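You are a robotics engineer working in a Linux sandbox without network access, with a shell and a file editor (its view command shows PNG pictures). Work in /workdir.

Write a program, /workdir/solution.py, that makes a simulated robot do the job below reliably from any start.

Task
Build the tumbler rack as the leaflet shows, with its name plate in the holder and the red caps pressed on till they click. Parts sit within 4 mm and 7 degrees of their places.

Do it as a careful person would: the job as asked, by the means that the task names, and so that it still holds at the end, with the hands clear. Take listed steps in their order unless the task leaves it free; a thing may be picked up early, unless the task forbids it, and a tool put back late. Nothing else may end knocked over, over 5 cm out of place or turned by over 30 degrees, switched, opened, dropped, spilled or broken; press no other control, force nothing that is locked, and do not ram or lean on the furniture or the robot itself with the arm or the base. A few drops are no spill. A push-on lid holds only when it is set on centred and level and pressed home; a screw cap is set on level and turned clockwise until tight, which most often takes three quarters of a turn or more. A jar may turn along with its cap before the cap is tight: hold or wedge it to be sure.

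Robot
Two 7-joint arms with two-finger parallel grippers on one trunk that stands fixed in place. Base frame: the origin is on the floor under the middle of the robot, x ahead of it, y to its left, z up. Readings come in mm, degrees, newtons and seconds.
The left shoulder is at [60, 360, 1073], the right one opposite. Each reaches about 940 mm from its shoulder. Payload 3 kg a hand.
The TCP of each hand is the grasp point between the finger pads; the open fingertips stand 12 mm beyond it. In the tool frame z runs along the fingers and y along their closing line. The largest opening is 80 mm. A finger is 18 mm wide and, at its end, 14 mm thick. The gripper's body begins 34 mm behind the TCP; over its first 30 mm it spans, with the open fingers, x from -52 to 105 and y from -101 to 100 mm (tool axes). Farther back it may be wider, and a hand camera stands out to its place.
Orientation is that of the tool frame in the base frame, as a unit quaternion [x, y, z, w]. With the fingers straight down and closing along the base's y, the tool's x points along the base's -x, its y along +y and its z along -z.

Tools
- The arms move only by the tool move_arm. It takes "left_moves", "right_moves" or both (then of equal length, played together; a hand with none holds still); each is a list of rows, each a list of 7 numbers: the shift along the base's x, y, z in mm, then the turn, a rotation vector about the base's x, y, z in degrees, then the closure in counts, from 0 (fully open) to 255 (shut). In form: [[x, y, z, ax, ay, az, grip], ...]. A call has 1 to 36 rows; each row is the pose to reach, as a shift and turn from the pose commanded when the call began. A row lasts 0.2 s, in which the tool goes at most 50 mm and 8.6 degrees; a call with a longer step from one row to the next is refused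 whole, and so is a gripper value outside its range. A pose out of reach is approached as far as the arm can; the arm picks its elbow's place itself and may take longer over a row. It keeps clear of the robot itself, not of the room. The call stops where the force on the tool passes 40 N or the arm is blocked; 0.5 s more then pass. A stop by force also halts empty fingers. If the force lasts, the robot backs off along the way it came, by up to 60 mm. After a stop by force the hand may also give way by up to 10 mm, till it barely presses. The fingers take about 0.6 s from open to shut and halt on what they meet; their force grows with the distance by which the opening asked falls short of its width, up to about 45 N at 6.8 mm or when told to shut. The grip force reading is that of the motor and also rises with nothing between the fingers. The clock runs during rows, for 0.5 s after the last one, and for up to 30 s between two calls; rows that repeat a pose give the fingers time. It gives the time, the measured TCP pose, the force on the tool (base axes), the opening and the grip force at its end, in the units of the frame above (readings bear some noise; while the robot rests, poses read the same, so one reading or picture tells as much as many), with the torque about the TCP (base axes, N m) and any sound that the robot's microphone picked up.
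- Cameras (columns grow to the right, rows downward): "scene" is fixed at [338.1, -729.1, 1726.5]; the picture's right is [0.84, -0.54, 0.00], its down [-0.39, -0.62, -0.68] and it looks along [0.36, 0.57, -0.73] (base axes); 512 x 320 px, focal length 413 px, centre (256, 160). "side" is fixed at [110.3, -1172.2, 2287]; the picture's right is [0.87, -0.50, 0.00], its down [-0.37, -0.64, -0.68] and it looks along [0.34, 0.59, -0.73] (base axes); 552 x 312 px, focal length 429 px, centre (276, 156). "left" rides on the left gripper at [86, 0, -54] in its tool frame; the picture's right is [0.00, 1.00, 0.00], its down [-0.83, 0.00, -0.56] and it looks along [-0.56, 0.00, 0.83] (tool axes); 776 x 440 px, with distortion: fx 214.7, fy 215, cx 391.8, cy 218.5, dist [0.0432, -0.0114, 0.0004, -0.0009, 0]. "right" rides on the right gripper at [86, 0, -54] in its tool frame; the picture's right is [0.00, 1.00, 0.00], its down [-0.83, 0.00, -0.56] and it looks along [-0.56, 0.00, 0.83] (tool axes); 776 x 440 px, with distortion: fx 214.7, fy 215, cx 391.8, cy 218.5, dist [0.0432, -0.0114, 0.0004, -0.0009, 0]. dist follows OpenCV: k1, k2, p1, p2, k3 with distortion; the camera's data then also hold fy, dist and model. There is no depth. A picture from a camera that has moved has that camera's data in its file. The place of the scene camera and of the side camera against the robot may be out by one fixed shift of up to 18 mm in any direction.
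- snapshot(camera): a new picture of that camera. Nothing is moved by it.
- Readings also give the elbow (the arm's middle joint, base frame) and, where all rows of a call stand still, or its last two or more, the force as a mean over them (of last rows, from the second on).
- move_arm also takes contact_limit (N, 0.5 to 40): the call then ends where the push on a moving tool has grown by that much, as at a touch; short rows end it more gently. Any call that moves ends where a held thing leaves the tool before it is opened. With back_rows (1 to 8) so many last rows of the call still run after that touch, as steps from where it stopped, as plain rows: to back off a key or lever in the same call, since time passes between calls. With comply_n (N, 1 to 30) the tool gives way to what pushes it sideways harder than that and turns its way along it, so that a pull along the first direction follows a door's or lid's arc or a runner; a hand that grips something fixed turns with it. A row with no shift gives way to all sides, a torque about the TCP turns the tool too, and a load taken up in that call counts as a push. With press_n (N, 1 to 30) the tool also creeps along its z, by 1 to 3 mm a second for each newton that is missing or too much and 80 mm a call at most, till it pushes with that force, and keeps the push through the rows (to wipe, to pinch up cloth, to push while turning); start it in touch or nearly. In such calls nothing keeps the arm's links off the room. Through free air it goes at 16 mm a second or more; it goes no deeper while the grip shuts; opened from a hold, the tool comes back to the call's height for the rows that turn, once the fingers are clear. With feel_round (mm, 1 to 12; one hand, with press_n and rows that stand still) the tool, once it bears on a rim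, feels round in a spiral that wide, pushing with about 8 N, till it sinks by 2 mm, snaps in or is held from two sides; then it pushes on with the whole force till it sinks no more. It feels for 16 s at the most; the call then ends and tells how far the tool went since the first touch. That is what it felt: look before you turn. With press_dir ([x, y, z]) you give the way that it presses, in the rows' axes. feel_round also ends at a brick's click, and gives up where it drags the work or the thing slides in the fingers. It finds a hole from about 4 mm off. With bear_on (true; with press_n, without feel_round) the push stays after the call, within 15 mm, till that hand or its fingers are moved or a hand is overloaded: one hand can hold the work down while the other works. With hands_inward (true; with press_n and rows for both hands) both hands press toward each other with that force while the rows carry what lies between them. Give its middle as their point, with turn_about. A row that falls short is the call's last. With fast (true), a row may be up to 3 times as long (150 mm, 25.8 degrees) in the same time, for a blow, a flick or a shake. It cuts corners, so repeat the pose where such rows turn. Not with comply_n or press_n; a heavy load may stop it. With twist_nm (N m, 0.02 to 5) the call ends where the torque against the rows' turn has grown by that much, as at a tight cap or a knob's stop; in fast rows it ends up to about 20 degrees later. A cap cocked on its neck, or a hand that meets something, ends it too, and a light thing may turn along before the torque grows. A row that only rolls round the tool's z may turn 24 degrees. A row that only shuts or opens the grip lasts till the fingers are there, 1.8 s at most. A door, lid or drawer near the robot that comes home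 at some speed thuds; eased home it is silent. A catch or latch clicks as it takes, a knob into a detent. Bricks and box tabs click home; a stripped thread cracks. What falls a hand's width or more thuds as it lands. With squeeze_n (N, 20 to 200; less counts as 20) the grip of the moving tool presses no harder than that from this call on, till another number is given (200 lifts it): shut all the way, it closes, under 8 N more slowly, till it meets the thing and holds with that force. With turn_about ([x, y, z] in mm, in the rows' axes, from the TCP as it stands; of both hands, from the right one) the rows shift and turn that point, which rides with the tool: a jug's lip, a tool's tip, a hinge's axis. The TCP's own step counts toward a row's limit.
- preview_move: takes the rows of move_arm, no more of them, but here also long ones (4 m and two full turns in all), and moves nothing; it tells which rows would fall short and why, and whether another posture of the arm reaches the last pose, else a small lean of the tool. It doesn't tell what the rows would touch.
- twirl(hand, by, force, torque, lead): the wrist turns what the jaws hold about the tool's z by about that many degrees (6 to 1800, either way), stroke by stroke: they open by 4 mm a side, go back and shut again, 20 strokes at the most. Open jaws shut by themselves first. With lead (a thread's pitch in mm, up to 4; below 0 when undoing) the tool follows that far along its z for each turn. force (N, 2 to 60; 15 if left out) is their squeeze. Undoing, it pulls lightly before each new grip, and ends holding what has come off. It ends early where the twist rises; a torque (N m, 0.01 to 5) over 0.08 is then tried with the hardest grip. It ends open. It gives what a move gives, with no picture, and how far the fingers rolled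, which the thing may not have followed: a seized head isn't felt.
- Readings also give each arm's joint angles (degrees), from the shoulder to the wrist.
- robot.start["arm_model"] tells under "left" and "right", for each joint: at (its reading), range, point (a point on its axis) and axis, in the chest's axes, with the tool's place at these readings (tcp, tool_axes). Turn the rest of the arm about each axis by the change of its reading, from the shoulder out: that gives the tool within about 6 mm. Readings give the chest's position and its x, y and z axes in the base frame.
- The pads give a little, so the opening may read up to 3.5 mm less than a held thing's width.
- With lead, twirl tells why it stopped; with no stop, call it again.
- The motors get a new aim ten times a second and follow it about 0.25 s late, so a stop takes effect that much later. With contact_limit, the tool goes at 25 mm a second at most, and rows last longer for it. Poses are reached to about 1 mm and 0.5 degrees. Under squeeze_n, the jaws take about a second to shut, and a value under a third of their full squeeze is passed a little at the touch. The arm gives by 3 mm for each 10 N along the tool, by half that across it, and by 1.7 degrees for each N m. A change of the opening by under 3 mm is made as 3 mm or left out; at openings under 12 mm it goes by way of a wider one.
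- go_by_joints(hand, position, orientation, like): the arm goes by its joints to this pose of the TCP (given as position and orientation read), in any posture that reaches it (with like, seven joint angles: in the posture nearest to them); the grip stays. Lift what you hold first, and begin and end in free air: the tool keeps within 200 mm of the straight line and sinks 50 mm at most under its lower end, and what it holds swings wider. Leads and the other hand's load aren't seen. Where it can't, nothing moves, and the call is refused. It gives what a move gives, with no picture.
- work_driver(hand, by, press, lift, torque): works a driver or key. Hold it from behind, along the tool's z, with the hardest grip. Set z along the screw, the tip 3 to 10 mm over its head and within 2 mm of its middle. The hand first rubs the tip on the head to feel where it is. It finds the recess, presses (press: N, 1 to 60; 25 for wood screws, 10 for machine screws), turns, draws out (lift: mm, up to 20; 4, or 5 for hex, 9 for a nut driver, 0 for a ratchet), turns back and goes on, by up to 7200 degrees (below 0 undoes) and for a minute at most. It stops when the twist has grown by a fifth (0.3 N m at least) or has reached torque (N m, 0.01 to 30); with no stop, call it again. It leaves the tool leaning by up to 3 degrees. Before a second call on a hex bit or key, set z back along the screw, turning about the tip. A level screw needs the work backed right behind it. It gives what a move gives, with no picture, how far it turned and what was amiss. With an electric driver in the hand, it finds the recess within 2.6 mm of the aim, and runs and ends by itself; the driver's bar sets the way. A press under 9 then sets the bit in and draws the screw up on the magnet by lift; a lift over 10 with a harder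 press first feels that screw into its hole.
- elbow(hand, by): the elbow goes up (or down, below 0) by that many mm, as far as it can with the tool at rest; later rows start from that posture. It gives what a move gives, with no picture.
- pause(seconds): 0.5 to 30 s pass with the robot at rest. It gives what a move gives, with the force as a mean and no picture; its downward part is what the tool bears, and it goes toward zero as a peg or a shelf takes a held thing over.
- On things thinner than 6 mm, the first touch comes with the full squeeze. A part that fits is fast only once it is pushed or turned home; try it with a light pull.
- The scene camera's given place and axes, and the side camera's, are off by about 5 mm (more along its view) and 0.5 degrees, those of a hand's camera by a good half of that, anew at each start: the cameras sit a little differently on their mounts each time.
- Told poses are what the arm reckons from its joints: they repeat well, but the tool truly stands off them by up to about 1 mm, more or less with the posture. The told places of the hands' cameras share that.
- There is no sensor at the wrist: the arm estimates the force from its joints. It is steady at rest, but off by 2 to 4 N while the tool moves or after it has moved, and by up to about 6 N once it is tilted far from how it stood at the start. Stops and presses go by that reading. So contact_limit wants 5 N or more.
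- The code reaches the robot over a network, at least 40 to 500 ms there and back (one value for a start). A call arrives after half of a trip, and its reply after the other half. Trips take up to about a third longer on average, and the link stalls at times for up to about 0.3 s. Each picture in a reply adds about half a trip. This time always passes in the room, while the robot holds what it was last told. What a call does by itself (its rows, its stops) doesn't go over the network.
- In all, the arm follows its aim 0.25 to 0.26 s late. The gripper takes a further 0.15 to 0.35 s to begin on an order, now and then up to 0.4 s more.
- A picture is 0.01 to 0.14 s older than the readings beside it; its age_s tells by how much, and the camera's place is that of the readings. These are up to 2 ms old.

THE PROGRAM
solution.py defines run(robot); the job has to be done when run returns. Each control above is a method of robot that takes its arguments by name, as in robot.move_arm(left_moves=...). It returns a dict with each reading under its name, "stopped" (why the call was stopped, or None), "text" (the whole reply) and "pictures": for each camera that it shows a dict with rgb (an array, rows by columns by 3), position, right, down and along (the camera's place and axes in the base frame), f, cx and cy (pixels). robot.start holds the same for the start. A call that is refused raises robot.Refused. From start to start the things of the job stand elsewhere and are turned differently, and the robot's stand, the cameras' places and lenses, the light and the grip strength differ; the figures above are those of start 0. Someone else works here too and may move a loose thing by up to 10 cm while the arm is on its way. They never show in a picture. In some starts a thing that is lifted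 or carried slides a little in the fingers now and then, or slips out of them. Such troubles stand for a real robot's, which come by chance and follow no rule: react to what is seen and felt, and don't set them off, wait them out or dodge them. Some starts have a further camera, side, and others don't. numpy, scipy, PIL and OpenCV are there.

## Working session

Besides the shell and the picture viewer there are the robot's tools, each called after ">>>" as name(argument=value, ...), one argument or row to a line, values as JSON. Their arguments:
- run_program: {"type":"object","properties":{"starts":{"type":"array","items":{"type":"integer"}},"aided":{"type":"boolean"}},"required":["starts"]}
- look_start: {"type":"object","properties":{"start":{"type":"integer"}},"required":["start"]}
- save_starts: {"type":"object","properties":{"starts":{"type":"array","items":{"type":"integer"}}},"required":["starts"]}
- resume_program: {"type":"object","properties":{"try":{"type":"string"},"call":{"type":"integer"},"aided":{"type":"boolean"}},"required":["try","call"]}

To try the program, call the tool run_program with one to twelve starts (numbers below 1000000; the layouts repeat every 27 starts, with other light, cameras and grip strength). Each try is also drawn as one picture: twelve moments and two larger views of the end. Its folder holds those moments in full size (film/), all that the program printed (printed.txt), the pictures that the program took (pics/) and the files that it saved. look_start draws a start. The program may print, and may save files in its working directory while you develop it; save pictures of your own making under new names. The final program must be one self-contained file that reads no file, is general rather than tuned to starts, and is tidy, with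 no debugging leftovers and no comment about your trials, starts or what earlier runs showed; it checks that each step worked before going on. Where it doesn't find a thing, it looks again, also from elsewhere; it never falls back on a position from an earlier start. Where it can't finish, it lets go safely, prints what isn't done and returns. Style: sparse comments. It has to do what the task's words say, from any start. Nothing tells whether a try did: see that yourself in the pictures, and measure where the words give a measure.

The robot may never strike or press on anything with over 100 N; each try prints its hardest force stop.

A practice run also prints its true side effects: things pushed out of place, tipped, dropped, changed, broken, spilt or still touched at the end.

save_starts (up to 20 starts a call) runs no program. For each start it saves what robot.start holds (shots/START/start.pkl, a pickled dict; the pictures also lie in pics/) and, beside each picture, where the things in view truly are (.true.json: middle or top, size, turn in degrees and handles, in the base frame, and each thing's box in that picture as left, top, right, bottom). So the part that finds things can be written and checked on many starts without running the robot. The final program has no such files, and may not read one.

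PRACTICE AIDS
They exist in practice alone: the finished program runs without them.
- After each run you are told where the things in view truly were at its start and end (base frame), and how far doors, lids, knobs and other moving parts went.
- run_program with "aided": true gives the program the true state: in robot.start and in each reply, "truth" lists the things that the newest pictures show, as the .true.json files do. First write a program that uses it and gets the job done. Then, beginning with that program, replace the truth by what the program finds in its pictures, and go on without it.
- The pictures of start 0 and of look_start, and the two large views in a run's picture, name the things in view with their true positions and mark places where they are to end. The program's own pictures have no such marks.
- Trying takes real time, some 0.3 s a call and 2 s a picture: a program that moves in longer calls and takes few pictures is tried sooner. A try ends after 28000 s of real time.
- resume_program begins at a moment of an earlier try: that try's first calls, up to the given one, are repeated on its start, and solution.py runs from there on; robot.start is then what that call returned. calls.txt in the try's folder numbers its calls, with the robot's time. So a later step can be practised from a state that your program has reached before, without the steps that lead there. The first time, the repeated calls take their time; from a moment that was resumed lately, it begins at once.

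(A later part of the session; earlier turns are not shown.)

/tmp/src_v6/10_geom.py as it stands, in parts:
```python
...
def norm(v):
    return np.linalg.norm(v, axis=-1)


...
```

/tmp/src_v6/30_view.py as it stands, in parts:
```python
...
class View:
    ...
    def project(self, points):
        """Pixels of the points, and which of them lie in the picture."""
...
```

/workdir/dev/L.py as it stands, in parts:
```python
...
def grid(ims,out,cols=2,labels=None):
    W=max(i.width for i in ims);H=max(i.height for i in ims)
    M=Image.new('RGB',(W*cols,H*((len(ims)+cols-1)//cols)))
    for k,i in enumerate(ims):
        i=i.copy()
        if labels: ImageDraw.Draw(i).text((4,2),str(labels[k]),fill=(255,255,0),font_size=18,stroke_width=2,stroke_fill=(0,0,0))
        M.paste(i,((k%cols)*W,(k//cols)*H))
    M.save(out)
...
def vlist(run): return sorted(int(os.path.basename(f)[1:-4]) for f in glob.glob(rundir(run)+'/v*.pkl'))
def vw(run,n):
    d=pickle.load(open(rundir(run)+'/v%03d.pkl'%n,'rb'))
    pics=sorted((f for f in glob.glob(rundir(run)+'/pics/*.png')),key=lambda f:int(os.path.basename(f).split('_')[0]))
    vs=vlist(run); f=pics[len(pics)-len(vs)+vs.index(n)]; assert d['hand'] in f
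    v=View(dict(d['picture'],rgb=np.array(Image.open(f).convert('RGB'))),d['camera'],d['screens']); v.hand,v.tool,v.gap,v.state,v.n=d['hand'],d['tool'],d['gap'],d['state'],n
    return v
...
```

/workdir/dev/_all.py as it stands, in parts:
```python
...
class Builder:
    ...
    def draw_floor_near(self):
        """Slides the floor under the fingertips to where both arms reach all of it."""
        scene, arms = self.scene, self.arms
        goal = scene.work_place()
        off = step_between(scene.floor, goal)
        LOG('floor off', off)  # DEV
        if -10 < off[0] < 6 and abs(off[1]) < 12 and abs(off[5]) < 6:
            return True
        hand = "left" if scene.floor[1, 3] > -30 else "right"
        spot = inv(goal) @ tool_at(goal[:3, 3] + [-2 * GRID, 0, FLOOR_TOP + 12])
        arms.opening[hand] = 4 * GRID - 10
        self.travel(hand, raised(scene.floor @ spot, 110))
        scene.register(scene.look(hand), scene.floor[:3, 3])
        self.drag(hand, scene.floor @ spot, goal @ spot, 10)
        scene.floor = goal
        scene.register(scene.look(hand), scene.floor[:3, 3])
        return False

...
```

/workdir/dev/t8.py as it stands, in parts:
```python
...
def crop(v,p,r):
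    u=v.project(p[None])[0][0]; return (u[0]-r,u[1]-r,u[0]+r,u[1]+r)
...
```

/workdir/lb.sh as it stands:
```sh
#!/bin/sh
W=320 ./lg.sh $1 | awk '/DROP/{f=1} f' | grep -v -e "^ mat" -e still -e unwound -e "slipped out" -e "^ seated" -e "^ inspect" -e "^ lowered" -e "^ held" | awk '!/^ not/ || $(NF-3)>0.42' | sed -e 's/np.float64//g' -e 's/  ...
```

```bash
cd /workdir; for f in runs/0*/log.txt; do n=$(grep -c "floor off" $f); if [ $n -gt 2 ]; then echo $f $(grep "floor off" $f | sed 's/floor off//; s/  */ /g' | tr '\n' ' ' | cut -c1-220); fi; done; echo; grep -B1 "no longer where" runs/0*/log.txt | grep confirm | sed 's/  */ /g' | cut -c1-120 | head -30; cd dev; python3 - <<'E'
from L import *
ims=[]
for n in (14,19,21,26):
    v=vw('029_start7',n); ims.append(Image.fromarray(v.picture['rgb']).rotate(180).resize((620,352)))
grid(ims,'../v/a.png',2,(14,19,21,26))
E
```

```text
runs/009_start15/log.txt [-86.4 -31.6 0. 0. 0. -3.2] [-20.2 -8.3 0. 0. 0. -2. ] [-9.2 -3.6 0. 0. 0. -1.1] [-4.7 -1.4 0. 0. 0. -1.2]
runs/009_start17/log.txt [-55.4 -33.7 0. 0. 0. 4.1] [-4.4 -3.6 0. 0. 0. -2.8] [-0.5 -4.6 0. 0. 0. -2.6] [-1.8 -3.8 0. 0. 0. -2.5]
runs/011_start15/log.txt [-86.5 -31.6 0. 0. 0. -3.3] [-26. -11. 0. 0. 0. -3.4] [-15.8 -6.8 0. 0. 0. -2.9] [-4.1 -2.8 0. 0. 0. -2.1]
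runs/015_start0/log.txt [-80.5 -38.9 0. 0. 0. -1. ] [-19. -12.4 0. 0. 0. -4. ] [-4.3 -3.8 0. 0. 0. -1.5]
runs/015_start19/log.txt [-86.5 -47.5 0. 0. 0. -11. ] [-12.8 -9.6 0. 0. 0. -5.8] [-8. -7.5 0. 0. 0. -5.6]
runs/018_start0/log.txt [-80.4 -39. 0. 0. 0. -1. ] [-12.6 -8.1 0. 0. 0. -1.8] [-3.6 -2.3 0. 0. 0. -2. ]
runs/018_start19/log.txt [-86.6 -47.2 0. 0. 0. -10.9] [-13.7 -7.9 0. 0. 0. -4.4] [-12.4 -7.5 0. 0. 0. -4.3] [-7.5 -4.7 0. 0. 0. -4.1]
runs/022_start32/log.txt [-82.2 25.4 0. 0. 0. 0.1] [-10.8 1.4 0. 0. 0. -2. ] [-5.3 -0. 0. 0. 0. -2.3]
runs/023_start39/log.txt [-82.1 -30.9 0. 0. 0. -9.4] [-20.7 -9.2 0. 0. 0. -6.5] [-5. -3.9 0. 0. 0. -5.2]
runs/026_start3/log.txt [-83.3 -24.9 0. 0. 0. -0. ] [22.9 -3.4 0. 0. 0. -2.4] [-9.6 -0.3 0. 0. 0. 0.2]
runs/026_start7/log.txt [-85.6 -24.2 0. 0. 0. 0. ] [-10.7 -0.6 0. 0. 0. 1.2] [0.5 2.9 0. 0. 0. 2.2]
runs/027_start55/log.txt [-87.7 -2.7 0. 0. 0. 0.8] [-14.5 -0.8 0. 0. 0. -0.7] [-2.1 0.5 0. 0. 0. 0.2]
runs/027_start66/log.txt [-81.8 -30.2 0. 0. 0. -9.4] [-21.3 -7.8 0. 0. 0. -5. ] [-6.2 -1.2 0. 0. 0. -2.9]
runs/027_start73/log.txt [-84.8 -46.6 0. 0. 0. -11. ] [-19.9 -10.7 0. 0. 0. -5.1] [-7.9 -3.5 0. 0. 0. -2.4]
runs/027_start77/log.txt [-82.8 31.1 0. 0. 0. -5.7] [-17.5 6.4 0. 0. 0. -1.5] [-4.8 2.2 0. 0. 0. 0.2]
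runs/027_start86/log.txt [-83.4 25.8 0. 0. 0. -0.1] [-16.5 6. 0. 0. 0. -0.1] [ 0.1 -0.6 0. 0. 0. -0.2]
runs/028_start11/log.txt [-98.6 -26.9 0. 0. 0. -10.4] [-26.2 -9.8 0. 0. 0. -9. ] [-5.4 -3.7 0. 0. 0. -6.3] [-4.4 -4.1 0. 0. 0. -6.3] [-4.3 -4.3 0. 0. 0. -6.2]
runs/028_start14/log.txt [-83.7 -44.5 0. 0. 0. -6.3] [-14.5 -7.8 0. 0. 0. -3.1] [-0.2 -1.9 0. 0. 0. -2.3]
runs/028_start4/log.txt [-85.1 -24.1 0. 0. 0. -3.1] [ 8.2 -3.6 0. 0. 0. -1.6] [-7.7 -3.3 0. 0. 0. -1.9]
runs/028_start8/log.txt [-83.6 41.4 0. 0. 0. -4.3] [-10.3 5.8 0. 0. 0. 0.4] [-5.7 1.5 0. 0. 0. -0.2]
runs/029_start12/log.txt [-80.1 -29.9 0. 0. 0. -9.4] [-14.3 -3.5 0. 0. 0. -3.7] [-1.7 -0.5 0. 0. 0. -1.5]
runs/029_start15/log.txt [-86.6 -31.5 0. 0. 0. -3.2] [-31.7 -10.8 0. 0. 0. -1.8] [-5.9 -4.4 0. 0. 0. -2.5]
runs/029_start7/log.txt [-85.6 -24.2 0. 0. 0. 0. ] [ 46.7 -33.8 0. 0. 0. 1.2] [ 21.9 -15.3 0. 0. 0. -0.2] [ 22.2 -15.2 0. 0. 0. -0.1] [ 22.3 -15. 0. 0. 0. -0. ]

runs/009_start17/log.txt- confirm True lower divider 0.91 147 0.98 [-0.5 -1.4 0.3 -0.9 0.1 0.2]
runs/009_start17/log.txt- confirm False rack wall 0.71 155 0.49 [-0.8 -0.5 0.4 -0.2 0.1 0.2]
runs/011_start15/log.txt- confirm True lower divider 0.90 145 0.96 [-0.3 -1.1 0. -0.7 0.2 -0. ]
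runs/011_start17/log.txt- confirm True lower divider 0.93 147 0.99 [-0.8 0. 0.1 -0.4 0.3 -0. ]
runs/025_start52/log.txt- confirm lower divider 0.25 265 0.61 [ 4.2 0.6 1.1 1.2 -0.8 0.5]
runs/026_start13/log.txt- confirm rack wall 0.19 175 0.00 [ 0.5 -5. -0.3 -0.3 0.4 -0.8]
runs/026_start13/log.txt- confirm rack wall 0.09 126 0.00 [-1.5 -3.9 -0.4 -0. 0.1 0.3]
runs/028_start14/log.txt- confirm lower divider 0.25 139 0.13 [ 1. 3.2 -0.4 1.1 0.4 -1. ]
runs/028_start16/log.txt- confirm lower divider 0.25 213 0.49 [-0.3 -4.8 0.9 0. -0.2 -0.5]
runs/028_start2/log.txt- confirm rack wall 0.22 225 0.60 [-4.9 0.1 -0.1 0.3 0.2 0.5]
runs/028_start8/log.txt- confirm corner post 0.06 82 0.00 [ 0.3 3.6 0.1 -0.2 -0.1 -0.2]
runs/028_start8/log.txt- confirm rack wall 0.23 170 0.49 [ 4.8 -0.7 -0.1 -0.2 -0.1 -0.3]
runs/028_start8/log.txt- confirm rack wall 0.28 220 0.58 [-0. -4.8 1.1 -0.2 -0.4 -0. ]
runs/029_start3/log.txt- confirm rack wall 0.16 203 0.08 [-3.5 -0. -0.5 -0.2 -0.6 0. ]
```

View /workdir/v/a.png

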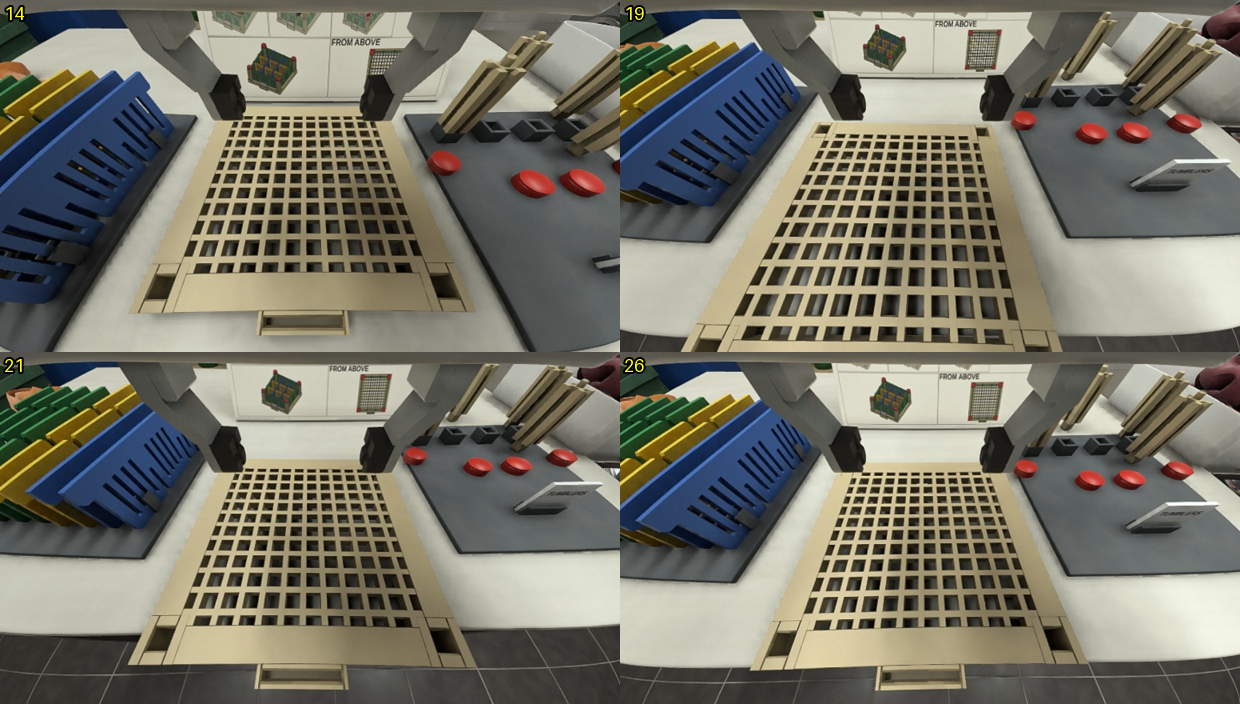

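```bash
cd /workdir; echo == 3; grep -n -e DROP -e "name plate" -e MARK runs/029_start3/log.txt | sed 's/  */ /g' | awk '!/ not / || $0 ~ / 0\.[6-9][0-9] [0-9]+ 0.50/' | cut -c1-170 | head -24; n=$(grep -n "no longer" runs/029_start3/log.txt | tail -1 | cut -d: -f1); tail -n +$n runs/029_start3/log.txt | grep -e "found" -e PLAN -e MARK -e SETBACK  | sed 's/  */ /g' | cut -c1-150 | head -14; echo == 12; n=$(grep -n "DROP ('post cap" runs/029_start12/log.txt | head -1 | cut -d: -f1); tail -n +$n runs/029_start12/log.txt | grep -e DROP -e "found" -e PLAN -e SETBACK -e pressed | sed 's/  */ /g; s/np.float64//g' | cut -c1-230 | head -24
```

```text
== 3
29: found name plate [ 684.7 -285.2 748. ] yaw 89.9 tilt 0.0 0.91 241 0.50 0 []
38:MARK 12 98 s real
50:MARK 19 165 s real
51:PLAN name plate right 202.80 from [ 684.7 -285.2 748. ] yaw 89.9 tilt 0.0 to [562.4 -2.4 746. ] yaw 92.3 tilt 0.0 seat grasp [ 0. 0. 42.] (60, 76) [-0. -0. 0. -0.] [ 0
55: confirm name plate 0.78 94 0.50 [-0.1 0.5 -0.3 0. -0.2 0.1]
60: plan name plate right 0.43 from [ 685. -285.2 775.6] yaw 90.1 tilt 0.2 to [562.4 -2.4 746. ] yaw 92.3 tilt 0.0 seat grasp [-0. 0.5 41.5] (60, 80.0) [-0. -1. 0. 0.] [ 
63:DROP ('name plate', 1) 0 [562.3 -2. 776.2] yaw 92.1 tilt 0.1
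64:SETBACK the name plate slipped out 
65:MARK 33 221 s real
91: not name plate [573.9 4.9 739.3] yaw -87.8 tilt 11.6 0.75 350 0.50 0 ['rack floor']
105: not name plate [563.9 -1.1 738.7] yaw 92.1 tilt 0.1 0.71 576 0.50 0 ['rack floor']
128: not name plate [1008.5 -207.8 736.8] yaw -92.6 tilt 81.0 0.63 562 0.50 0 []
133:SETBACK no way is found to bring the next name plate to its place 
134:MARK 64 436 s real
148: not name plate [539.8 63.5 740.7] yaw 89.6 tilt 89.7 0.62 190 0.50 0 []
164: not name plate [564.8 2.6 738.2] yaw 92.2 tilt 0.1 0.71 423 0.50 0 ['rack floor']
166: not name plate [569.7 -24.2 739.3] yaw 179.9 tilt 90.0 0.61 238 0.50 0 []
201: not name plate [1008. -204.6 734.4] yaw -88.4 tilt 78.2 0.66 675 0.50 0 []
206:SETBACK no way is found to bring the next name plate to its place 
207:MARK 94 753 s real
220: not name plate [590.1 62.5 745.1] yaw -90.3 tilt 99.5 0.67 129 0.50 0 ['rack floor']
280:SETBACK no way is found to bring the next name plate to its place 
281:MARK 124 1058 s real
295: not name plate [563.4 2.1 740.3] yaw 92.2 tilt 0.1 0.88 195 0.50 0 ['rack floor']
SETBACK the rack wall is no longer where it was 
MARK 292 2122 s real
PLAN rack wall left 200.93 from [767.3 419.8 748.8] yaw 0.0 tilt 0.1 to [700.5 120.4 764. ] yaw 2.2 tilt 0.0 seat grasp [ 0. 0. 69.] (np.float64(6.0),
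MARK 343 2437 s real
SETBACK no way is found to bring the next rack wall to its place 
MARK 373 2622 s real
SETBACK no way is found to bring the next rack wall to its place 
MARK 402 2830 s real
SETBACK no way is found to bring the next rack wall to its place 
MARK 431 3018 s real
SETBACK no way is found to bring the next rack wall to its place 
== 12
DROP ('post cap', 3) 12 [ 720.6 -138.7 848.1] yaw 7.4 tilt 0.1
SETBACK the post cap slipped out 
 found post cap [ 722.4 -142.2 748.1] yaw 99.8 tilt 0.0 0.94 111 0.99 0 []
PLAN post cap right 208.68 from [ 722.4 -142.2 748.1] yaw 99.8 tilt 0.0 to [579. 159.9 844. ] yaw 106.3 tilt 0.0 seat grasp [ 0. 0. 13.8] (34, 52) [ 0. -0. 0. 70.] [ 0. -0. 0. 76.] 101.35 72.61
 pressed [ 1.1 2.7 -0.7 0.5 -0.2 -0.1] True
PLAN post cap right 200.00 from [ 872.9 -172.5 748.1] yaw -17.6 tilt 0.0 to [ 837.9 -172.5 748.1] yaw -17.6 tilt 0.0 SHOVE grasp [ 5.7 1.8 30.1] (0, 0) [ 0. -24. 0. 90.] [ 0. -24. 0. 90.] 27.63 60.83
 found post cap [ 851.7 -171.8 748. ] yaw 0.9 tilt 0.1 0.91 101 0.96 0 []
PLAN post cap right 214.92 from [ 851.7 -171.8 748. ] yaw 0.9 tilt 0.1 to [584.6 -75.9 844. ] yaw 1.3 tilt 0.0 seat grasp [ 0. 0. 16.2] (34, 52) [19. -5. 0. 76.] [19. -5. 0. 76.] 11.93 252.43
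SETBACK the post cap slipped out 
 found post cap [ 659.5 -142.9 762.8] yaw 1.4 tilt 82.1 0.89 102 0.98 0 []
PLAN post cap right 212.73 from [ 659.5 -142.9 762.8] yaw 1.4 tilt 82.1 to [584.7 -75.4 844. ] yaw 31.2 tilt 0.0 seat grasp [0. 2.6 7.5] (34, 46) [22. -1. 0. 92.] [-51. -31. 0. 121.] 181.80 179.84
 pressed [ 1.2 0.1 5.4 -0.8 0.2 0.2] False
 pressed [ 0.9 0.1 4.5 -0.5 -0.5 -0.5] False
 pressed [ 1.4 1.3 5.5 0.4 -0.9 -0.1] False
 pressed [ 2.6 0.7 5. 1.4 -0.8 0.3] False
 pressed [ 0.8 1. 4.9 0.2 0.2 -0.2] False
 pressed [ 0.2 -0.2 4.9 -0.5 0.5 -0.1] False
 pressed [ 0.7 0.9 5.1 0.5 -0.2 0.1] False
 pressed [ 1.2 1.3 4.6 0.2 -0.4 -0. ] False
 pressed [ 2.2 -0.1 4.6 -0.8 -1. -0. ] False
 pressed [ 0.6 0.5 5.3 -0.4 -0.1 -0.3] False
 pressed [ 0.6 0.4 4.4 0. -0.7 0.3] False
 pressed [ 1.5 2.3 4.5 1. -0.9 0.3] False
 pressed [ 2.5 0.8 5.1 1.3 -0.7 0.2] False
```

```bash
cd /workdir/dev; cat > t47.py <<'E'
from L import *
ims=[];lab=[]
for run,pt,R,first,k in eval(sys.argv[1]):
    pt=np.array(pt,float)
    for n in [n for n in vlist(run) if n>=first][:k]:
        v=vw(run,n); (u,w),ok=v.project(pt); r=min(R*215/norm(v.eye-pt)*1.3,220)
        ims.append(Image.fromarray(v.picture['rgb']).crop([int(u-r),int(w-r),int(u+r),int(w+r)]).resize((330,330),Image.BICUBIC).rotate(180)); lab.append('%s %d'%(run[-7:],n))
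grid(ims,'/workdir/v/a.png',4,lab)
E
python3 t47.py "[('029_start5',(739,156,784),130,347,2),('029_start10',(743,323,786),130,246,2),('029_start3',(796,547,746),130,316,2),('029_start12',(700,-120,755),130,670,2),('029_start3',(600,-80,770),110,30,4)]"
```

```text
(no output)
```

View /workdir/v/a.png

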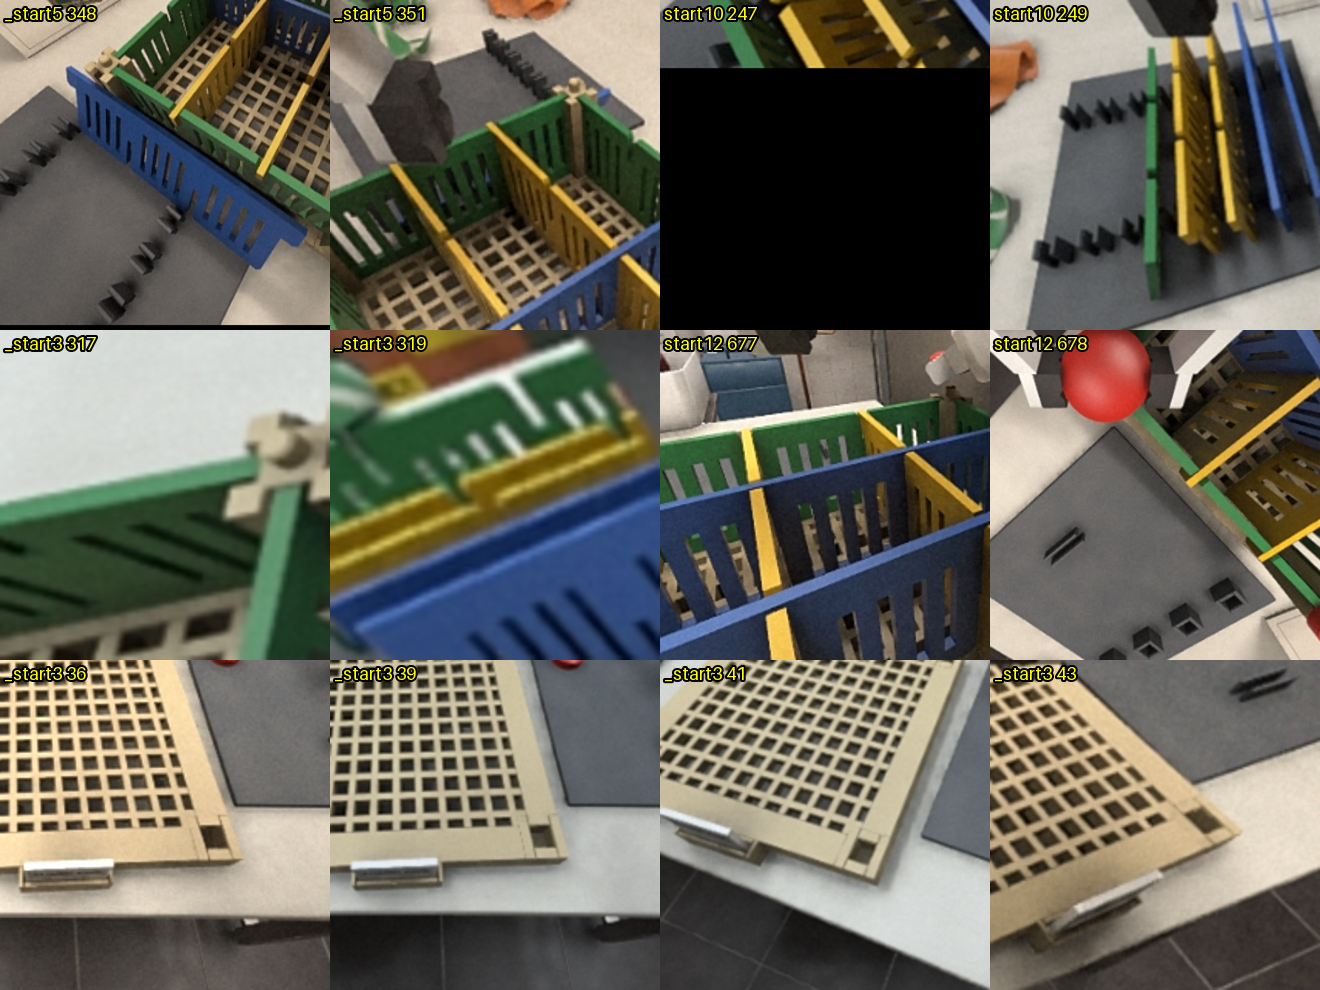

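```bash
cd /workdir; ls; wc -l src/*; cat mk.sh; ls dev; ls -d tries/* 2>/dev/null | tail -20
```

```text
__pycache__
cfg.json
dev
lb.sh
lg.sh
mk.sh
pics
resume
rs.sh
runs
shots
solution.py
src
start0
up.py
v
    29 src/00_head.py
    34 src/01_dev.py
   158 src/10_geom.py
   135 src/20_shapes.py
   162 src/30_view.py
   325 src/40_find.py
   177 src/50_arms.py
   316 src/60_scene.py
   341 src/70_plan.py
   464 src/80_build.py
  2141 total
#!/bin/sh
cd /workdir; cat src/[0-9]*.py $1 > solution.py; python3 -m py_compile solution.py
L.py
_all.py
calib.pkl
calib2.pkl
cam.py
cycle.py
dropdata.py
drops.py
ed.py
fk.py
kin.py
mont.py
mounts.pkl
o1.txt
o2.txt
probe.py
probe2.py
reg.sh
scene0.pkl
scene11.pkl
scene13.pkl
scene16.pkl
scene17.pkl
scene18.pkl
scene19.pkl
scene21.pkl
scene23.pkl
scene24.pkl
scene4.pkl
scene9.pkl
short.py
survey_only.py
t1.py
t10.py
t11.py
t12.py
t13.py
t2.py
t20.py
t21.py
t22.py
t23.py
t24.py
t25.py
t26.py
t27.py
t28.py
t29.py
t3.py
t30.py
t31.py
t32.py
t33.py
t34.py
t35.py
t36.py
t37.py
t38.py
t4.py
t40.py
t41.py
t42.py
t43.py
t44.py
t45.py
t46.py
t47.py
t5.py
t6.py
t7.py
t8.py
t9.py
x0.py
```

```bash
cd /workdir; cat src/80_build.py
```

```text
# ---------------------------------------------------------------- the job

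PARK = {hand: tool_at((540, 430 * side, 1010)) for hand, side in SIDE.items()}
LOOKOUTS = ((620, 180, 20), (750, 240, 95), (770, 440, 20), (800, 280, -10), (610, 20, 0), (740, 90, 55), (620, 380, 30))
HOVER = 12.0
CAP_PRESS = 30.0
PATIENCE = 5


def lookout(hand, x, y, inward, attempt):
    return tool_at((x - 20 * (attempt % 4), y * SIDE[hand], 985 + 12 * (attempt % 3)), -inward * SIDE[hand])


class Builder:
    def __init__(self, robot):
        self.arms = Arms(robot)
        self.scene = Scene(self.arms)
        self.held = {}  # the part in a hand, posed in the tool's frame
        self.shunned = {hand: [] for hand in HANDS}  # tool poses that did not work
        self.last_seen = np.zeros(3)
        self.searches = itertools.count()

    # Getting about

    def body(self, hand):
        held = self.held.get(hand)
        gap = max(self.arms.gap(hand), self.arms.opening[hand])
        return join([hand_boxes(round(gap)), box(-9, 9, -gap / 2, gap / 2, -34, 12), held.boxes if held else NO_BOXES])

    def route(self, hand, goal):
        """The rows to a pose, and the room that hand and arm take along them."""
        body = self.body(hand)
        rows = route(hand, self.arms.aim[hand], goal, body, self.scene.obstacles(), hand in self.held)
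        return rows, join([placed(pose, body) for pose in rows] + [arm_boxes(hand, pose) for pose in rows])

    def park(self, hand):
        if not close_to(self.arms.aim[hand], PARK[hand], 15, 10):
            self.check(self.arms.play({hand: self.route(hand, PARK[hand])[0]}))
            self.arms.unwind(hand)

    def travel(self, hand, goal, felt=0):
        """Goes to a pose; the last felt millimetres down to it are gone by touch."""
        rows, room = self.route(hand, raised(goal, felt))
        if clearance(room, self.arms.boxes(OTHER[hand])) < 25:
            self.park(OTHER[hand])
        self.check(self.arms.play({hand: rows}))
        if not close_to(self.arms.tool(hand), rows[-1], 5, 3):
            self.shunned[hand].append(goal)
            raise Setback(f"the {hand} arm fell short")
        if felt:
            self.check(self.arms.move(hand, goal, contact_limit=9))

    def mind_forearm(self, hand, *poses):
        """Gives up nearby poses at which the forearm, turned as it is now, would touch something."""
        last_joint = self.arms.reading[hand + "_joint angles"][6]
        boxes = join(wrist_boxes(hand, pose, last_joint) for pose in poses)
        if clearance(boxes, join([self.scene.ground, self.scene.screens()])) < 3:
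            self.shunned[hand] += poses[:1] * 3
            raise Setback(f"the {hand} forearm has no room")

    def check(self, stopped, expected=False):
        """Raises a setback if a held part is gone or if a move ended early where that is not expected."""
        for hand, held in list(self.held.items()):
            self.last_seen = apply(self.arms.tool(hand), held.middle)
            if self.arms.gap(hand) < 2 or "left the tool" in (stopped or ""):
                del self.held[hand]
                raise Setback(f"the {held.shape.name} slipped out")
        if stopped and not expected:
            raise Setback("an arm was stopped")

    # Looking round

    def look_from(self, hand, pose):
        self.arms.opening[hand] = OPEN
        self.travel(hand, pose)
        return self.scene.look(hand)

    def watch(self, hand, point):
        """A picture by this hand of the point, taken along the other hand's closing line if it can be."""
        arms = self.arms
        other = OTHER[hand]
        closing = arms.tool(other)[:3, 1]
        busy = join([arms.boxes(other), placed(arms.tool(other), self.body(other))])
        things = self.scene.screens()
        choices = []
        for heading, distance, height in itertools.product(range(-135, 136, 15), (190, 230, 280), (50, 90, 140)):
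            ahead = turn(Z * heading)[:3, 0]
            tool = tool_at(point - distance * ahead + height * Z, heading, 30)
            cost = (strain(hand, tool) - 5 * abs(ahead @ closing) + (distance + height) / 50
                    + norm(step_between(arms.aim[hand], tool)) / 300)
            choices.append((cost, tool))
        for cost, tool in sorted(choices, key=lambda choice: choice[0]):
            room = join([placed(tool, hand_boxes(OPEN)), arm_boxes(hand, tool)])
            if cost < np.inf and min(clearance(room, busy), clearance(room, things)) > 35:
                rows, room = self.route(hand, tool)
                if clearance(room, busy) > 25 and arms.can_follow(hand, [tool]):
                    arms.opening[hand] = OPEN
                    self.check(arms.play({hand: rows}))
                    return [self.scene.look(hand)]
        return []

    def survey(self):
        scene, views, attempt = self.scene, [], next(self.searches)
        for place in LOOKOUTS[:4]:
            self.check(self.arms.move_both({hand: [lookout(hand, *place, attempt)] * 2 for hand in HANDS}))
            views += [scene.look(hand) for hand in HANDS]
        scene.map_table(views)
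        scene.find_in_stands(views)
        self.last_seen = scene.mats["right"][:3, 3]
        for shape in (POST, CAP):
            scene.find_scattered(shape, [view for view in views if view.hand == "right"], self.last_seen, 330)
        return True

    def seek_rack(self):
        scene, attempt = self.scene, next(self.searches)
        for place, hand in itertools.product(sorted(LOOKOUTS, key=lambda place: place[1])[:3], HANDS):
            if scene.rack_missed and hand not in self.held:
                view = self.look_from(hand, lookout(hand, *place, attempt))
                with contextlib.suppress(Setback):
                    scene.register(view, scene.floor[:3, 3])

    def seek(self, shape):
        """Looks from ever more places, and ever farther round, until all parts of this shape are found."""
        scene, views, attempt = self.scene, [], next(self.searches)
        places = sorted(((hand, lookout(hand, *place, attempt)) for hand in HANDS for place in LOOKOUTS),
                        key=lambda place: norm(apply(place[1], -40 * X) - self.last_seen))
        for count, radius in ((3, 230), (5, 330), (8, 500), (14, 1200)):
            for hand, pose in sorted(places[len(views):count], key=lambda place: place[0]):
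                views.append(self.look_from(hand, pose))
            with contextlib.suppress(Setback):
                scene.register(min(views, key=lambda view: norm(view.eye - scene.floor[:3, 3])), scene.floor[:3, 3])
            scene.follow_mats(views)
            scene.forget_absent(views)
            scene.find_in_stands(views)
            scene.find_scattered(shape, views, self.last_seen, radius)
            if not scene.missing(shape):
                break
        for later in STEPS[STEPS.index(shape) + 1:]:
            scene.find_scattered(later, views, self.last_seen, radius)
        scene.panel_lost = shape in PANELS and scene.missing(shape) > 0

    # Handling the parts

    def drag(self, hand, start, end, force):
        """Sets the fingertips on a thing and draws it along, a little too far as the arm gives."""
        arms = self.arms
        self.travel(hand, raised(start, 10))
        self.mind_forearm(hand, start, end)
        arms.move(hand, raised(start, -4), contact_limit=6)
        lead = force / 3 * unit(step_between(start, end)[:3]) + Z * (arms.aim[hand][2, 3] - start[2, 3])
        arms.move(hand, moved(end, lead), stride=7, press_n=force, press_dir=[0, 0, -1])
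        arms.withdraw(hand, 110 * Z)

    def shove(self, plan):
        self.arms.opening[plan.hand] = 0
        self.drag(plan.hand, plan.part.pose @ plan.grasp.pose, plan.target @ plan.grasp.pose, 7)
        self.shunned[plan.hand].append(plan.part.pose @ plan.grasp.pose)
        self.scene.loose.remove(plan.part)
        self.last_seen = apply(plan.target, plan.part.shape.middle)

    def draw_floor_near(self):
        """Slides the floor under the fingertips to where both arms reach all of it."""
        scene, arms = self.scene, self.arms
        goal = scene.work_place()
        off = step_between(scene.floor, goal)
        LOG('floor off', off)  # DEV
        if -10 < off[0] < 6 and abs(off[1]) < 12 and abs(off[5]) < 6:
            return True
        hand = "left" if scene.floor[1, 3] > -30 else "right"
        spot = inv(goal) @ tool_at(goal[:3, 3] + [-2 * GRID, 0, FLOOR_TOP + 12])
        arms.opening[hand] = 4 * GRID - 10
        self.travel(hand, raised(scene.floor @ spot, 110))
        scene.register(scene.look(hand), scene.floor[:3, 3])
        self.drag(hand, scene.floor @ spot, goal @ spot, 10)
        scene.floor = goal
        scene.register(scene.look(hand), scene.floor[:3, 3])
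        return False

    def reachable(self, hand, *poses):
        """Asks the robot whether the arm gets to each pose in turn; one that it does not get to is shunned."""
        path = []
        for pose in poses:
            path += [raised(pose, STAND_OFF), pose, raised(pose, STAND_OFF)]
            if not self.arms.can_follow(hand, path):
                self.shunned[hand] += [pose] * 3
                return False
        return True

    def choose(self, shape):
        """The best plan for the part in hand, or else for a loose one."""
        for _ in range(12):
            planner = Planner(self.scene, shape, self.shunned)
            ways = planner.openings()
            for hand, held in self.held.items():
                grasp = Grasp(inv(held.pose), round(self.arms.gap(hand)), OPEN, 0)
                ways = planner.onward(Plan(hand, Part(shape, self.arms.tool(hand) @ held.pose), grasp))
            cost, plan = cheapest(ways)
            if not plan:
                return None
            pick, place = plan.part.pose @ plan.grasp.pose, plan.target @ plan.grasp.pose
            LOG('PLAN' if not self.held else ' plan', shape.name, plan.hand, cost, 'from', plan.part.pose, 'to', plan.target, 'seat' if plan.seat else 'HANDOVER' if plan.next_grasp else 'SPOT' if plan.grasp.width else 'SHOVE', 'grasp', plan.grasp.pose[:3, 3], plan.grasp[1:3], lean_and_heading(plan.hand, pick).round(), lean_and_heading(plan.hand, place).round(), spare_reach(plan.hand, pick), spare_reach(plan.hand, place))  # DEV
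            self.park(OTHER[plan.hand])
            if self.reachable(plan.hand, *[pick] * (not self.held), place):
                return plan
        return None

    def straddle(self, plan):
        """Tool poses that bring the fingers round a part; one that barely fits is first pushed by one finger."""
        tool, grasp = plan.part.pose @ plan.grasp.pose, plan.grasp.pose
        if plan.grasp.opening <= OPEN:
            return [tool]
        skew = grasp[2, 1] * grasp[2, 2]
        side = -np.sign(skew if abs(skew) > 0.01 else tool[2, 1] + 1e-6)
        second_tip = apply(grasp, [(x, -side * OPEN / 2, 12) for x in (-9, 9)])[:, 1] * np.sign(grasp[1, 2])
        roll = np.degrees((second_tip.max() + plan.part.shape.high[1] + 5) / 92)
        tip = shift(0, side * 52, 12)
        return [tool @ shift(y=side * out) @ tip @ turn(X * side * by) @ inv(tip) for by, out in ((roll, 3), (roll, -3.5), (0, -4.5))]

    def take(self, plan):
        scene, arms = self.scene, self.arms
        hand, part, grasp = plan[:3]
        out, self.last_seen = way_out(part.pose @ grasp.pose), part.middle
        arms.opening[hand] = min(grasp.opening, OPEN)
        self.travel(hand, moved(part.pose @ grasp.pose, out * STAND_OFF))
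        scene.confirm(scene.look(hand), part)
        poses = self.straddle(plan)
        self.mind_forearm(hand, *poses)
        self.shunned[hand].append(poses[-1])
        scene.loose.remove(part)
        above = min(max((corners(part.boxes) - poses[0][:3, 3]) @ out) + 22, STAND_OFF - 5)
        self.check(arms.move(hand, moved(poses[0], out * above), stride=15))
        for pose in poses:
            if pose is poses[0]:
                arms.move_exactly(hand, moved(pose, out * (above - 3)), pose, contact_limit=8)
            else:
                arms.move_exactly(hand, pose, stride=3, contact_limit=8)
            if step_between(pose, arms.tool(hand))[:3] @ out > 2.5:
                raise Setback(f"the fingers did not get round the {part.shape.name}")
        self.seize(hand, part, grasp)
        self.shunned[hand].pop()
        self.check(arms.nudge(hand, Z * 28, stride=10))
        if plan.seat and part.shape in PANELS and any(other.shape in PANELS for other in scene.loose):
            self.slew(plan)

    def slew(self, plan):
        """Turns a panel askew before it goes over the others, so that it cannot get wedged between them."""
        hand, tool = plan.hand, self.arms.aim[plan.hand]
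        swing = lean_and_heading(hand, plan.target @ plan.grasp.pose)[3] - lean_and_heading(hand, tool)[3]
        askew = moved(tool, np.r_[0, 0, 68, 0, 0, 35 if swing > 35 else -35])
        if self.scene.level(plan.part.middle) == TABLE + MAT_TOP and strain(hand, askew) < 3:
            self.travel(hand, askew)

    def seize(self, hand, part, grasp):
        arms = self.arms
        arms.grip(hand, 0)
        if not max(0.65 * grasp.width - 1, grasp.width - 14) < arms.gap(hand) < grasp.width + 4:
            raise Setback(f"the fingers missed the {part.shape.name}")
        self.held[hand] = Part(part.shape, clamped(part.shape, inv(arms.tool(hand)) @ part.pose, arms.gap(hand)))

    def release(self, hand, direction=None):
        arms = self.arms
        self.held.pop(hand, None)
        arms.grip(hand, arms.gap(hand) + 13)
        direction = way_out(arms.tool(hand)) if direction is None else direction
        arms.withdraw(hand, 65 * direction)

    def measure_held(self, hand, views, play=0.3):
        held, tool = self.held[hand], self.arms.tool(hand)
        fit = fit_held(held.shape, held.pose, tool, self.arms.gap(hand), views, self.scene.screens(), play)
        LOG('  held', fit.score, np.array(fit.scores) * 100, fit.count, step_between(held.pose @ shift(*held.shape.middle), inv(tool) @ fit.pose @ shift(*held.shape.middle)), fit.doubt, fit.state[6:])  # DEV
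        if fit.score > 0.45:
            held.pose = inv(tool) @ fit.pose
        return fit

    def hand_over(self, plan):
        arms, scene = self.arms, self.scene
        giver, taker, grasp = plan.hand, OTHER[plan.hand], plan.next_grasp
        held, waiting = self.held[giver], plan.target @ grasp.pose @ shift(z=-STAND_OFF)
        self.travel(giver, plan.target @ plan.grasp.pose)
        path = [waiting @ shift(z=-60), waiting]
        if not arms.can_follow(taker, path + [plan.target @ grasp.pose]):
            self.shunned[taker] += [plan.target @ grasp.pose] * 3
            return
        arms.opening[taker] = min(grasp.width + 20, OPEN)
        self.check(arms.play({taker: halting(taker, [arms.aim[taker], *path])}))
        fit = self.measure_held(giver, [scene.look(giver), scene.look(taker)], play=1.2)
        if close_to(fit.pose @ grasp.pose, plan.target @ grasp.pose, 12, 8):
            part = Part(held.shape, moved(fit.pose, fit.state[9:]))
            self.check(arms.move_exactly(taker, part.pose @ grasp.pose @ shift(z=-35)))
            self.check(arms.move_exactly(taker, part.pose @ grasp.pose, contact_limit=8))
            self.seize(taker, part, grasp)
            self.release(giver, -arms.tool(giver)[:3, 2])
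            giver, taker = taker, giver
        self.check(arms.nudge(taker, -80 * arms.tool(taker)[:3, 2]))

    def sight(self, hand, point, watched):
        """Measures the held part against the rack, and returns the rack's pose as this hand has it."""
        scene, held, tool = self.scene, self.held[hand], self.arms.tool(hand)
        views = self.watch(OTHER[hand], apply(tool, held.middle)) if watched else []
        views.append(scene.look(hand))
        floors = [scene.register(view, point, grown(placed(tool, held.boxes), 3)) for view in views]
        for view, floor in zip(views, floors):
            view.camera = floors[-1] @ inv(floor) @ view.camera
        self.measure_held(hand, views)
        return floors[-1]

    def height_over(self, hand, target):
        return (self.arms.tool(hand) @ self.held[hand].pose)[2, 3] - target[2, 3]

    def lower(self, hand, target, depth):
        arms, goal = self.arms, target @ inv(self.held[hand].pose)
        self.mind_forearm(hand, goal)
        self.check(arms.move_exactly(hand, raised(goal, depth + 9), raised(goal, depth + 5)))
        self.check(arms.move_exactly(hand, raised(goal, depth + 2), raised(goal, -3), contact_limit=10), expected=True)
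        LOG('  lowered', step_between(target, arms.tool(hand) @ self.held[hand].pose))  # DEV

    def insert(self, plan):
        scene, arms = self.scene, self.arms
        hand, seat = plan.hand, plan.seat
        held, place, planned = self.held[hand], inv(scene.floor) @ plan.target, plan.target @ plan.grasp.pose
        self.travel(hand, raised(planned, seat.depth + HOVER), felt=10)
        target = self.sight(hand, plan.target[:3, 3] + Z * seat.depth, seat.tries or seat.shape.period == 180) @ place
        seat.tries += 1
        if not close_to(target @ inv(held.pose), planned, 10, 7):
            return
        arms.clicked = False
        self.lower(hand, target, seat.depth)
        short = self.height_over(hand, target)
        if seat.shape is CAP and short < seat.depth - 2:
            self.check(arms.play({hand: [arms.aim[hand]] * 8}, press_n=CAP_PRESS, press_dir=[0, 0, -1]), expected=True)
            LOG('  pressed', step_between(target, arms.tool(hand) @ held.pose), arms.clicked)  # DEV
        if seat.shape is CAP and arms.clicked:
            seat.filled = True
            self.release(hand)
        elif seat.shape is not CAP and -2.3 < short < 3:
            self.release(hand)
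            self.verify(hand, seat)
        else:
            self.shunned[hand] += [planned] * (seat.tries > 1)
            self.check(arms.withdraw(hand, Z * (seat.depth + HOVER - short)))

    def verify(self, hand, seat):
        scene, views = self.scene, []
        point, room = apply(scene.floor, seat.middle), placed(scene.floor, seat.boxes)
        for look in (lambda: [scene.look(hand)], lambda: self.watch(OTHER[hand], point)):
            views += [scene.align(view, point, room) for view in look()]
            part, off = scene.inspect(views, seat)
            if off < 3:
                seat.filled = True
                return
        scene.loose += [part] if part else []
        raise Setback(f"the {seat.shape.name} is not in its place")

    def set_down(self, plan):
        self.travel(plan.hand, raised(plan.target @ plan.grasp.pose, 25))
        self.measure_held(plan.hand, [self.scene.look(plan.hand)])
        self.lower(plan.hand, plan.target, 5)
        self.release(plan.hand)
        self.scene.loose.append(Part(plan.part.shape, plan.target))

    def put_aside(self, hand):
        """Puts the held part down as it hangs, on the nearest free place."""
        scene, arms, body = self.scene, self.arms, self.body(hand)
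        tool = arms.tool(hand)
        if tool[2, 2] > -0.6:
            tool = tool_at(tool[:3, 3], lean_and_heading(hand, tool)[3])
        low = raised(tool, TABLE + 25 - corners(placed(tool, body))[:, 2].min())
        offsets = lattice((600, -400), (800, 400), 40).reshape(-1, 2) + (0, scene.floor[1, 3]) - low[:2, 3]
        for spot in (shift(*offset) @ low for offset in sorted(offsets, key=norm)):
            if strain(hand, spot) < np.inf and clearance(placed(spot, grown(body, 25)), scene.screens()) > 0:
                self.travel(hand, spot)
                break
        self.check(arms.nudge(hand, Z * (TABLE - arms.aim[hand][2, 3]), contact_limit=6), expected=True)
        self.release(hand)

    def back_off(self):
        """Frees the hands after a setback."""
        arms, things = self.arms, self.scene.obstacles()
        for hand in HANDS:
            with contextlib.suppress(Setback):
                if hand in self.held:
                    self.check(arms.withdraw(hand, 35 * Z))
                    self.measure_held(hand, [self.scene.look(hand)])
            if hand not in self.held and (not arms.opening[hand] or clearance(placed(arms.tool(hand), self.body(hand)), things) < 10):
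                self.release(hand)

    def advance(self, shape, wanted):
        """Takes one step with a part of this shape; true once fewer than wanted are left to fit."""
        if not self.held: LOG.mark(self.scene)  # DEV
        if self.scene.rack_missed > 1:
            self.seek_rack()
        if not self.held and self.scene.missing(shape):
            self.seek(shape)
        if len(self.scene.open_seats(shape)) < wanted:
            return True
        plan = self.choose(shape)
        if not plan:
            for hand in list(self.held):
                self.put_aside(hand)
            self.scene.loose = [part for part in self.scene.loose if part.shape is not shape]
            raise Setback(f"no way is found to bring the next {shape.name} to its place")
        if not plan.grasp.width:
            self.shove(plan)
        elif not self.held:
            self.take(plan)
        elif plan.seat:
            self.insert(plan)
        elif plan.next_grasp:
            self.hand_over(plan)
        else:
            self.set_down(plan)
        return len(self.scene.open_seats(shape)) < wanted

    def persist(self, action, rounds):
        """Repeats an action until it reports that it is done, unless one setback keeps coming back."""
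        setbacks = collections.Counter()
        for _ in range(rounds):
            try:
                if action():
                    return
            except (Setback, ValueError) as setback:
                print(f"Setback: {setback}.")
                LOG('SETBACK', setback, '' if isinstance(setback, Setback) else traceback.format_exc())  # DEV
                self.back_off()
                setbacks[str(setback)] += 1
                if setbacks[str(setback)] > PATIENCE:
                    break
        raise Setback("too many tries have failed")

    def build(self):
        if self.arms.reading['time_s'] > 1:  # DEV
            name = min(os.listdir('/workdir/resume'), key=lambda n: abs(float(n[:-4]) - self.arms.reading['time_s'])); LOG('RESUME', name, self.arms.reading['time_s'])  # DEV
            LOG.restore(self.scene, pickle.load(open('/workdir/resume/' + name, 'rb'))); self.survey = lambda: True  # DEV
            if any(seat.filled for seat in self.scene.seats): self.draw_floor_near = lambda: True  # DEV
        self.persist(self.survey, 4)
        LOG.mark(self.scene)  # DEV
        with contextlib.suppress(Setback):
            self.persist(self.draw_floor_near, 5)
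        for shape in STEPS:
            self.last_seen = self.scene.mats["left" if shape in PANELS else "right"][:3, 3]
            while wanted := len(self.scene.open_seats(shape)):
                self.persist(functools.partial(self.advance, shape, wanted), 40)

    def finish(self):
        for hand in list(self.held):
            with contextlib.suppress(Setback):
                self.put_aside(hand)
        for hand in HANDS:
            with contextlib.suppress(Setback):
                self.back_off()
                self.park(hand)
        undone = collections.Counter(seat.shape.name for seat in self.scene.seats if not seat.filled)
        print("Not fitted: " + ", ".join(f"{n} x {name}" for name, n in undone.items()) if undone else "The rack is built.")


def run(robot):
    robot = LOG.start(robot)  # DEV
    builder = Builder(robot)
    try:
        builder.build()
    except Setback as setback:
        print(f"Giving up: {setback}.")
    finally:
        builder.finish()
```

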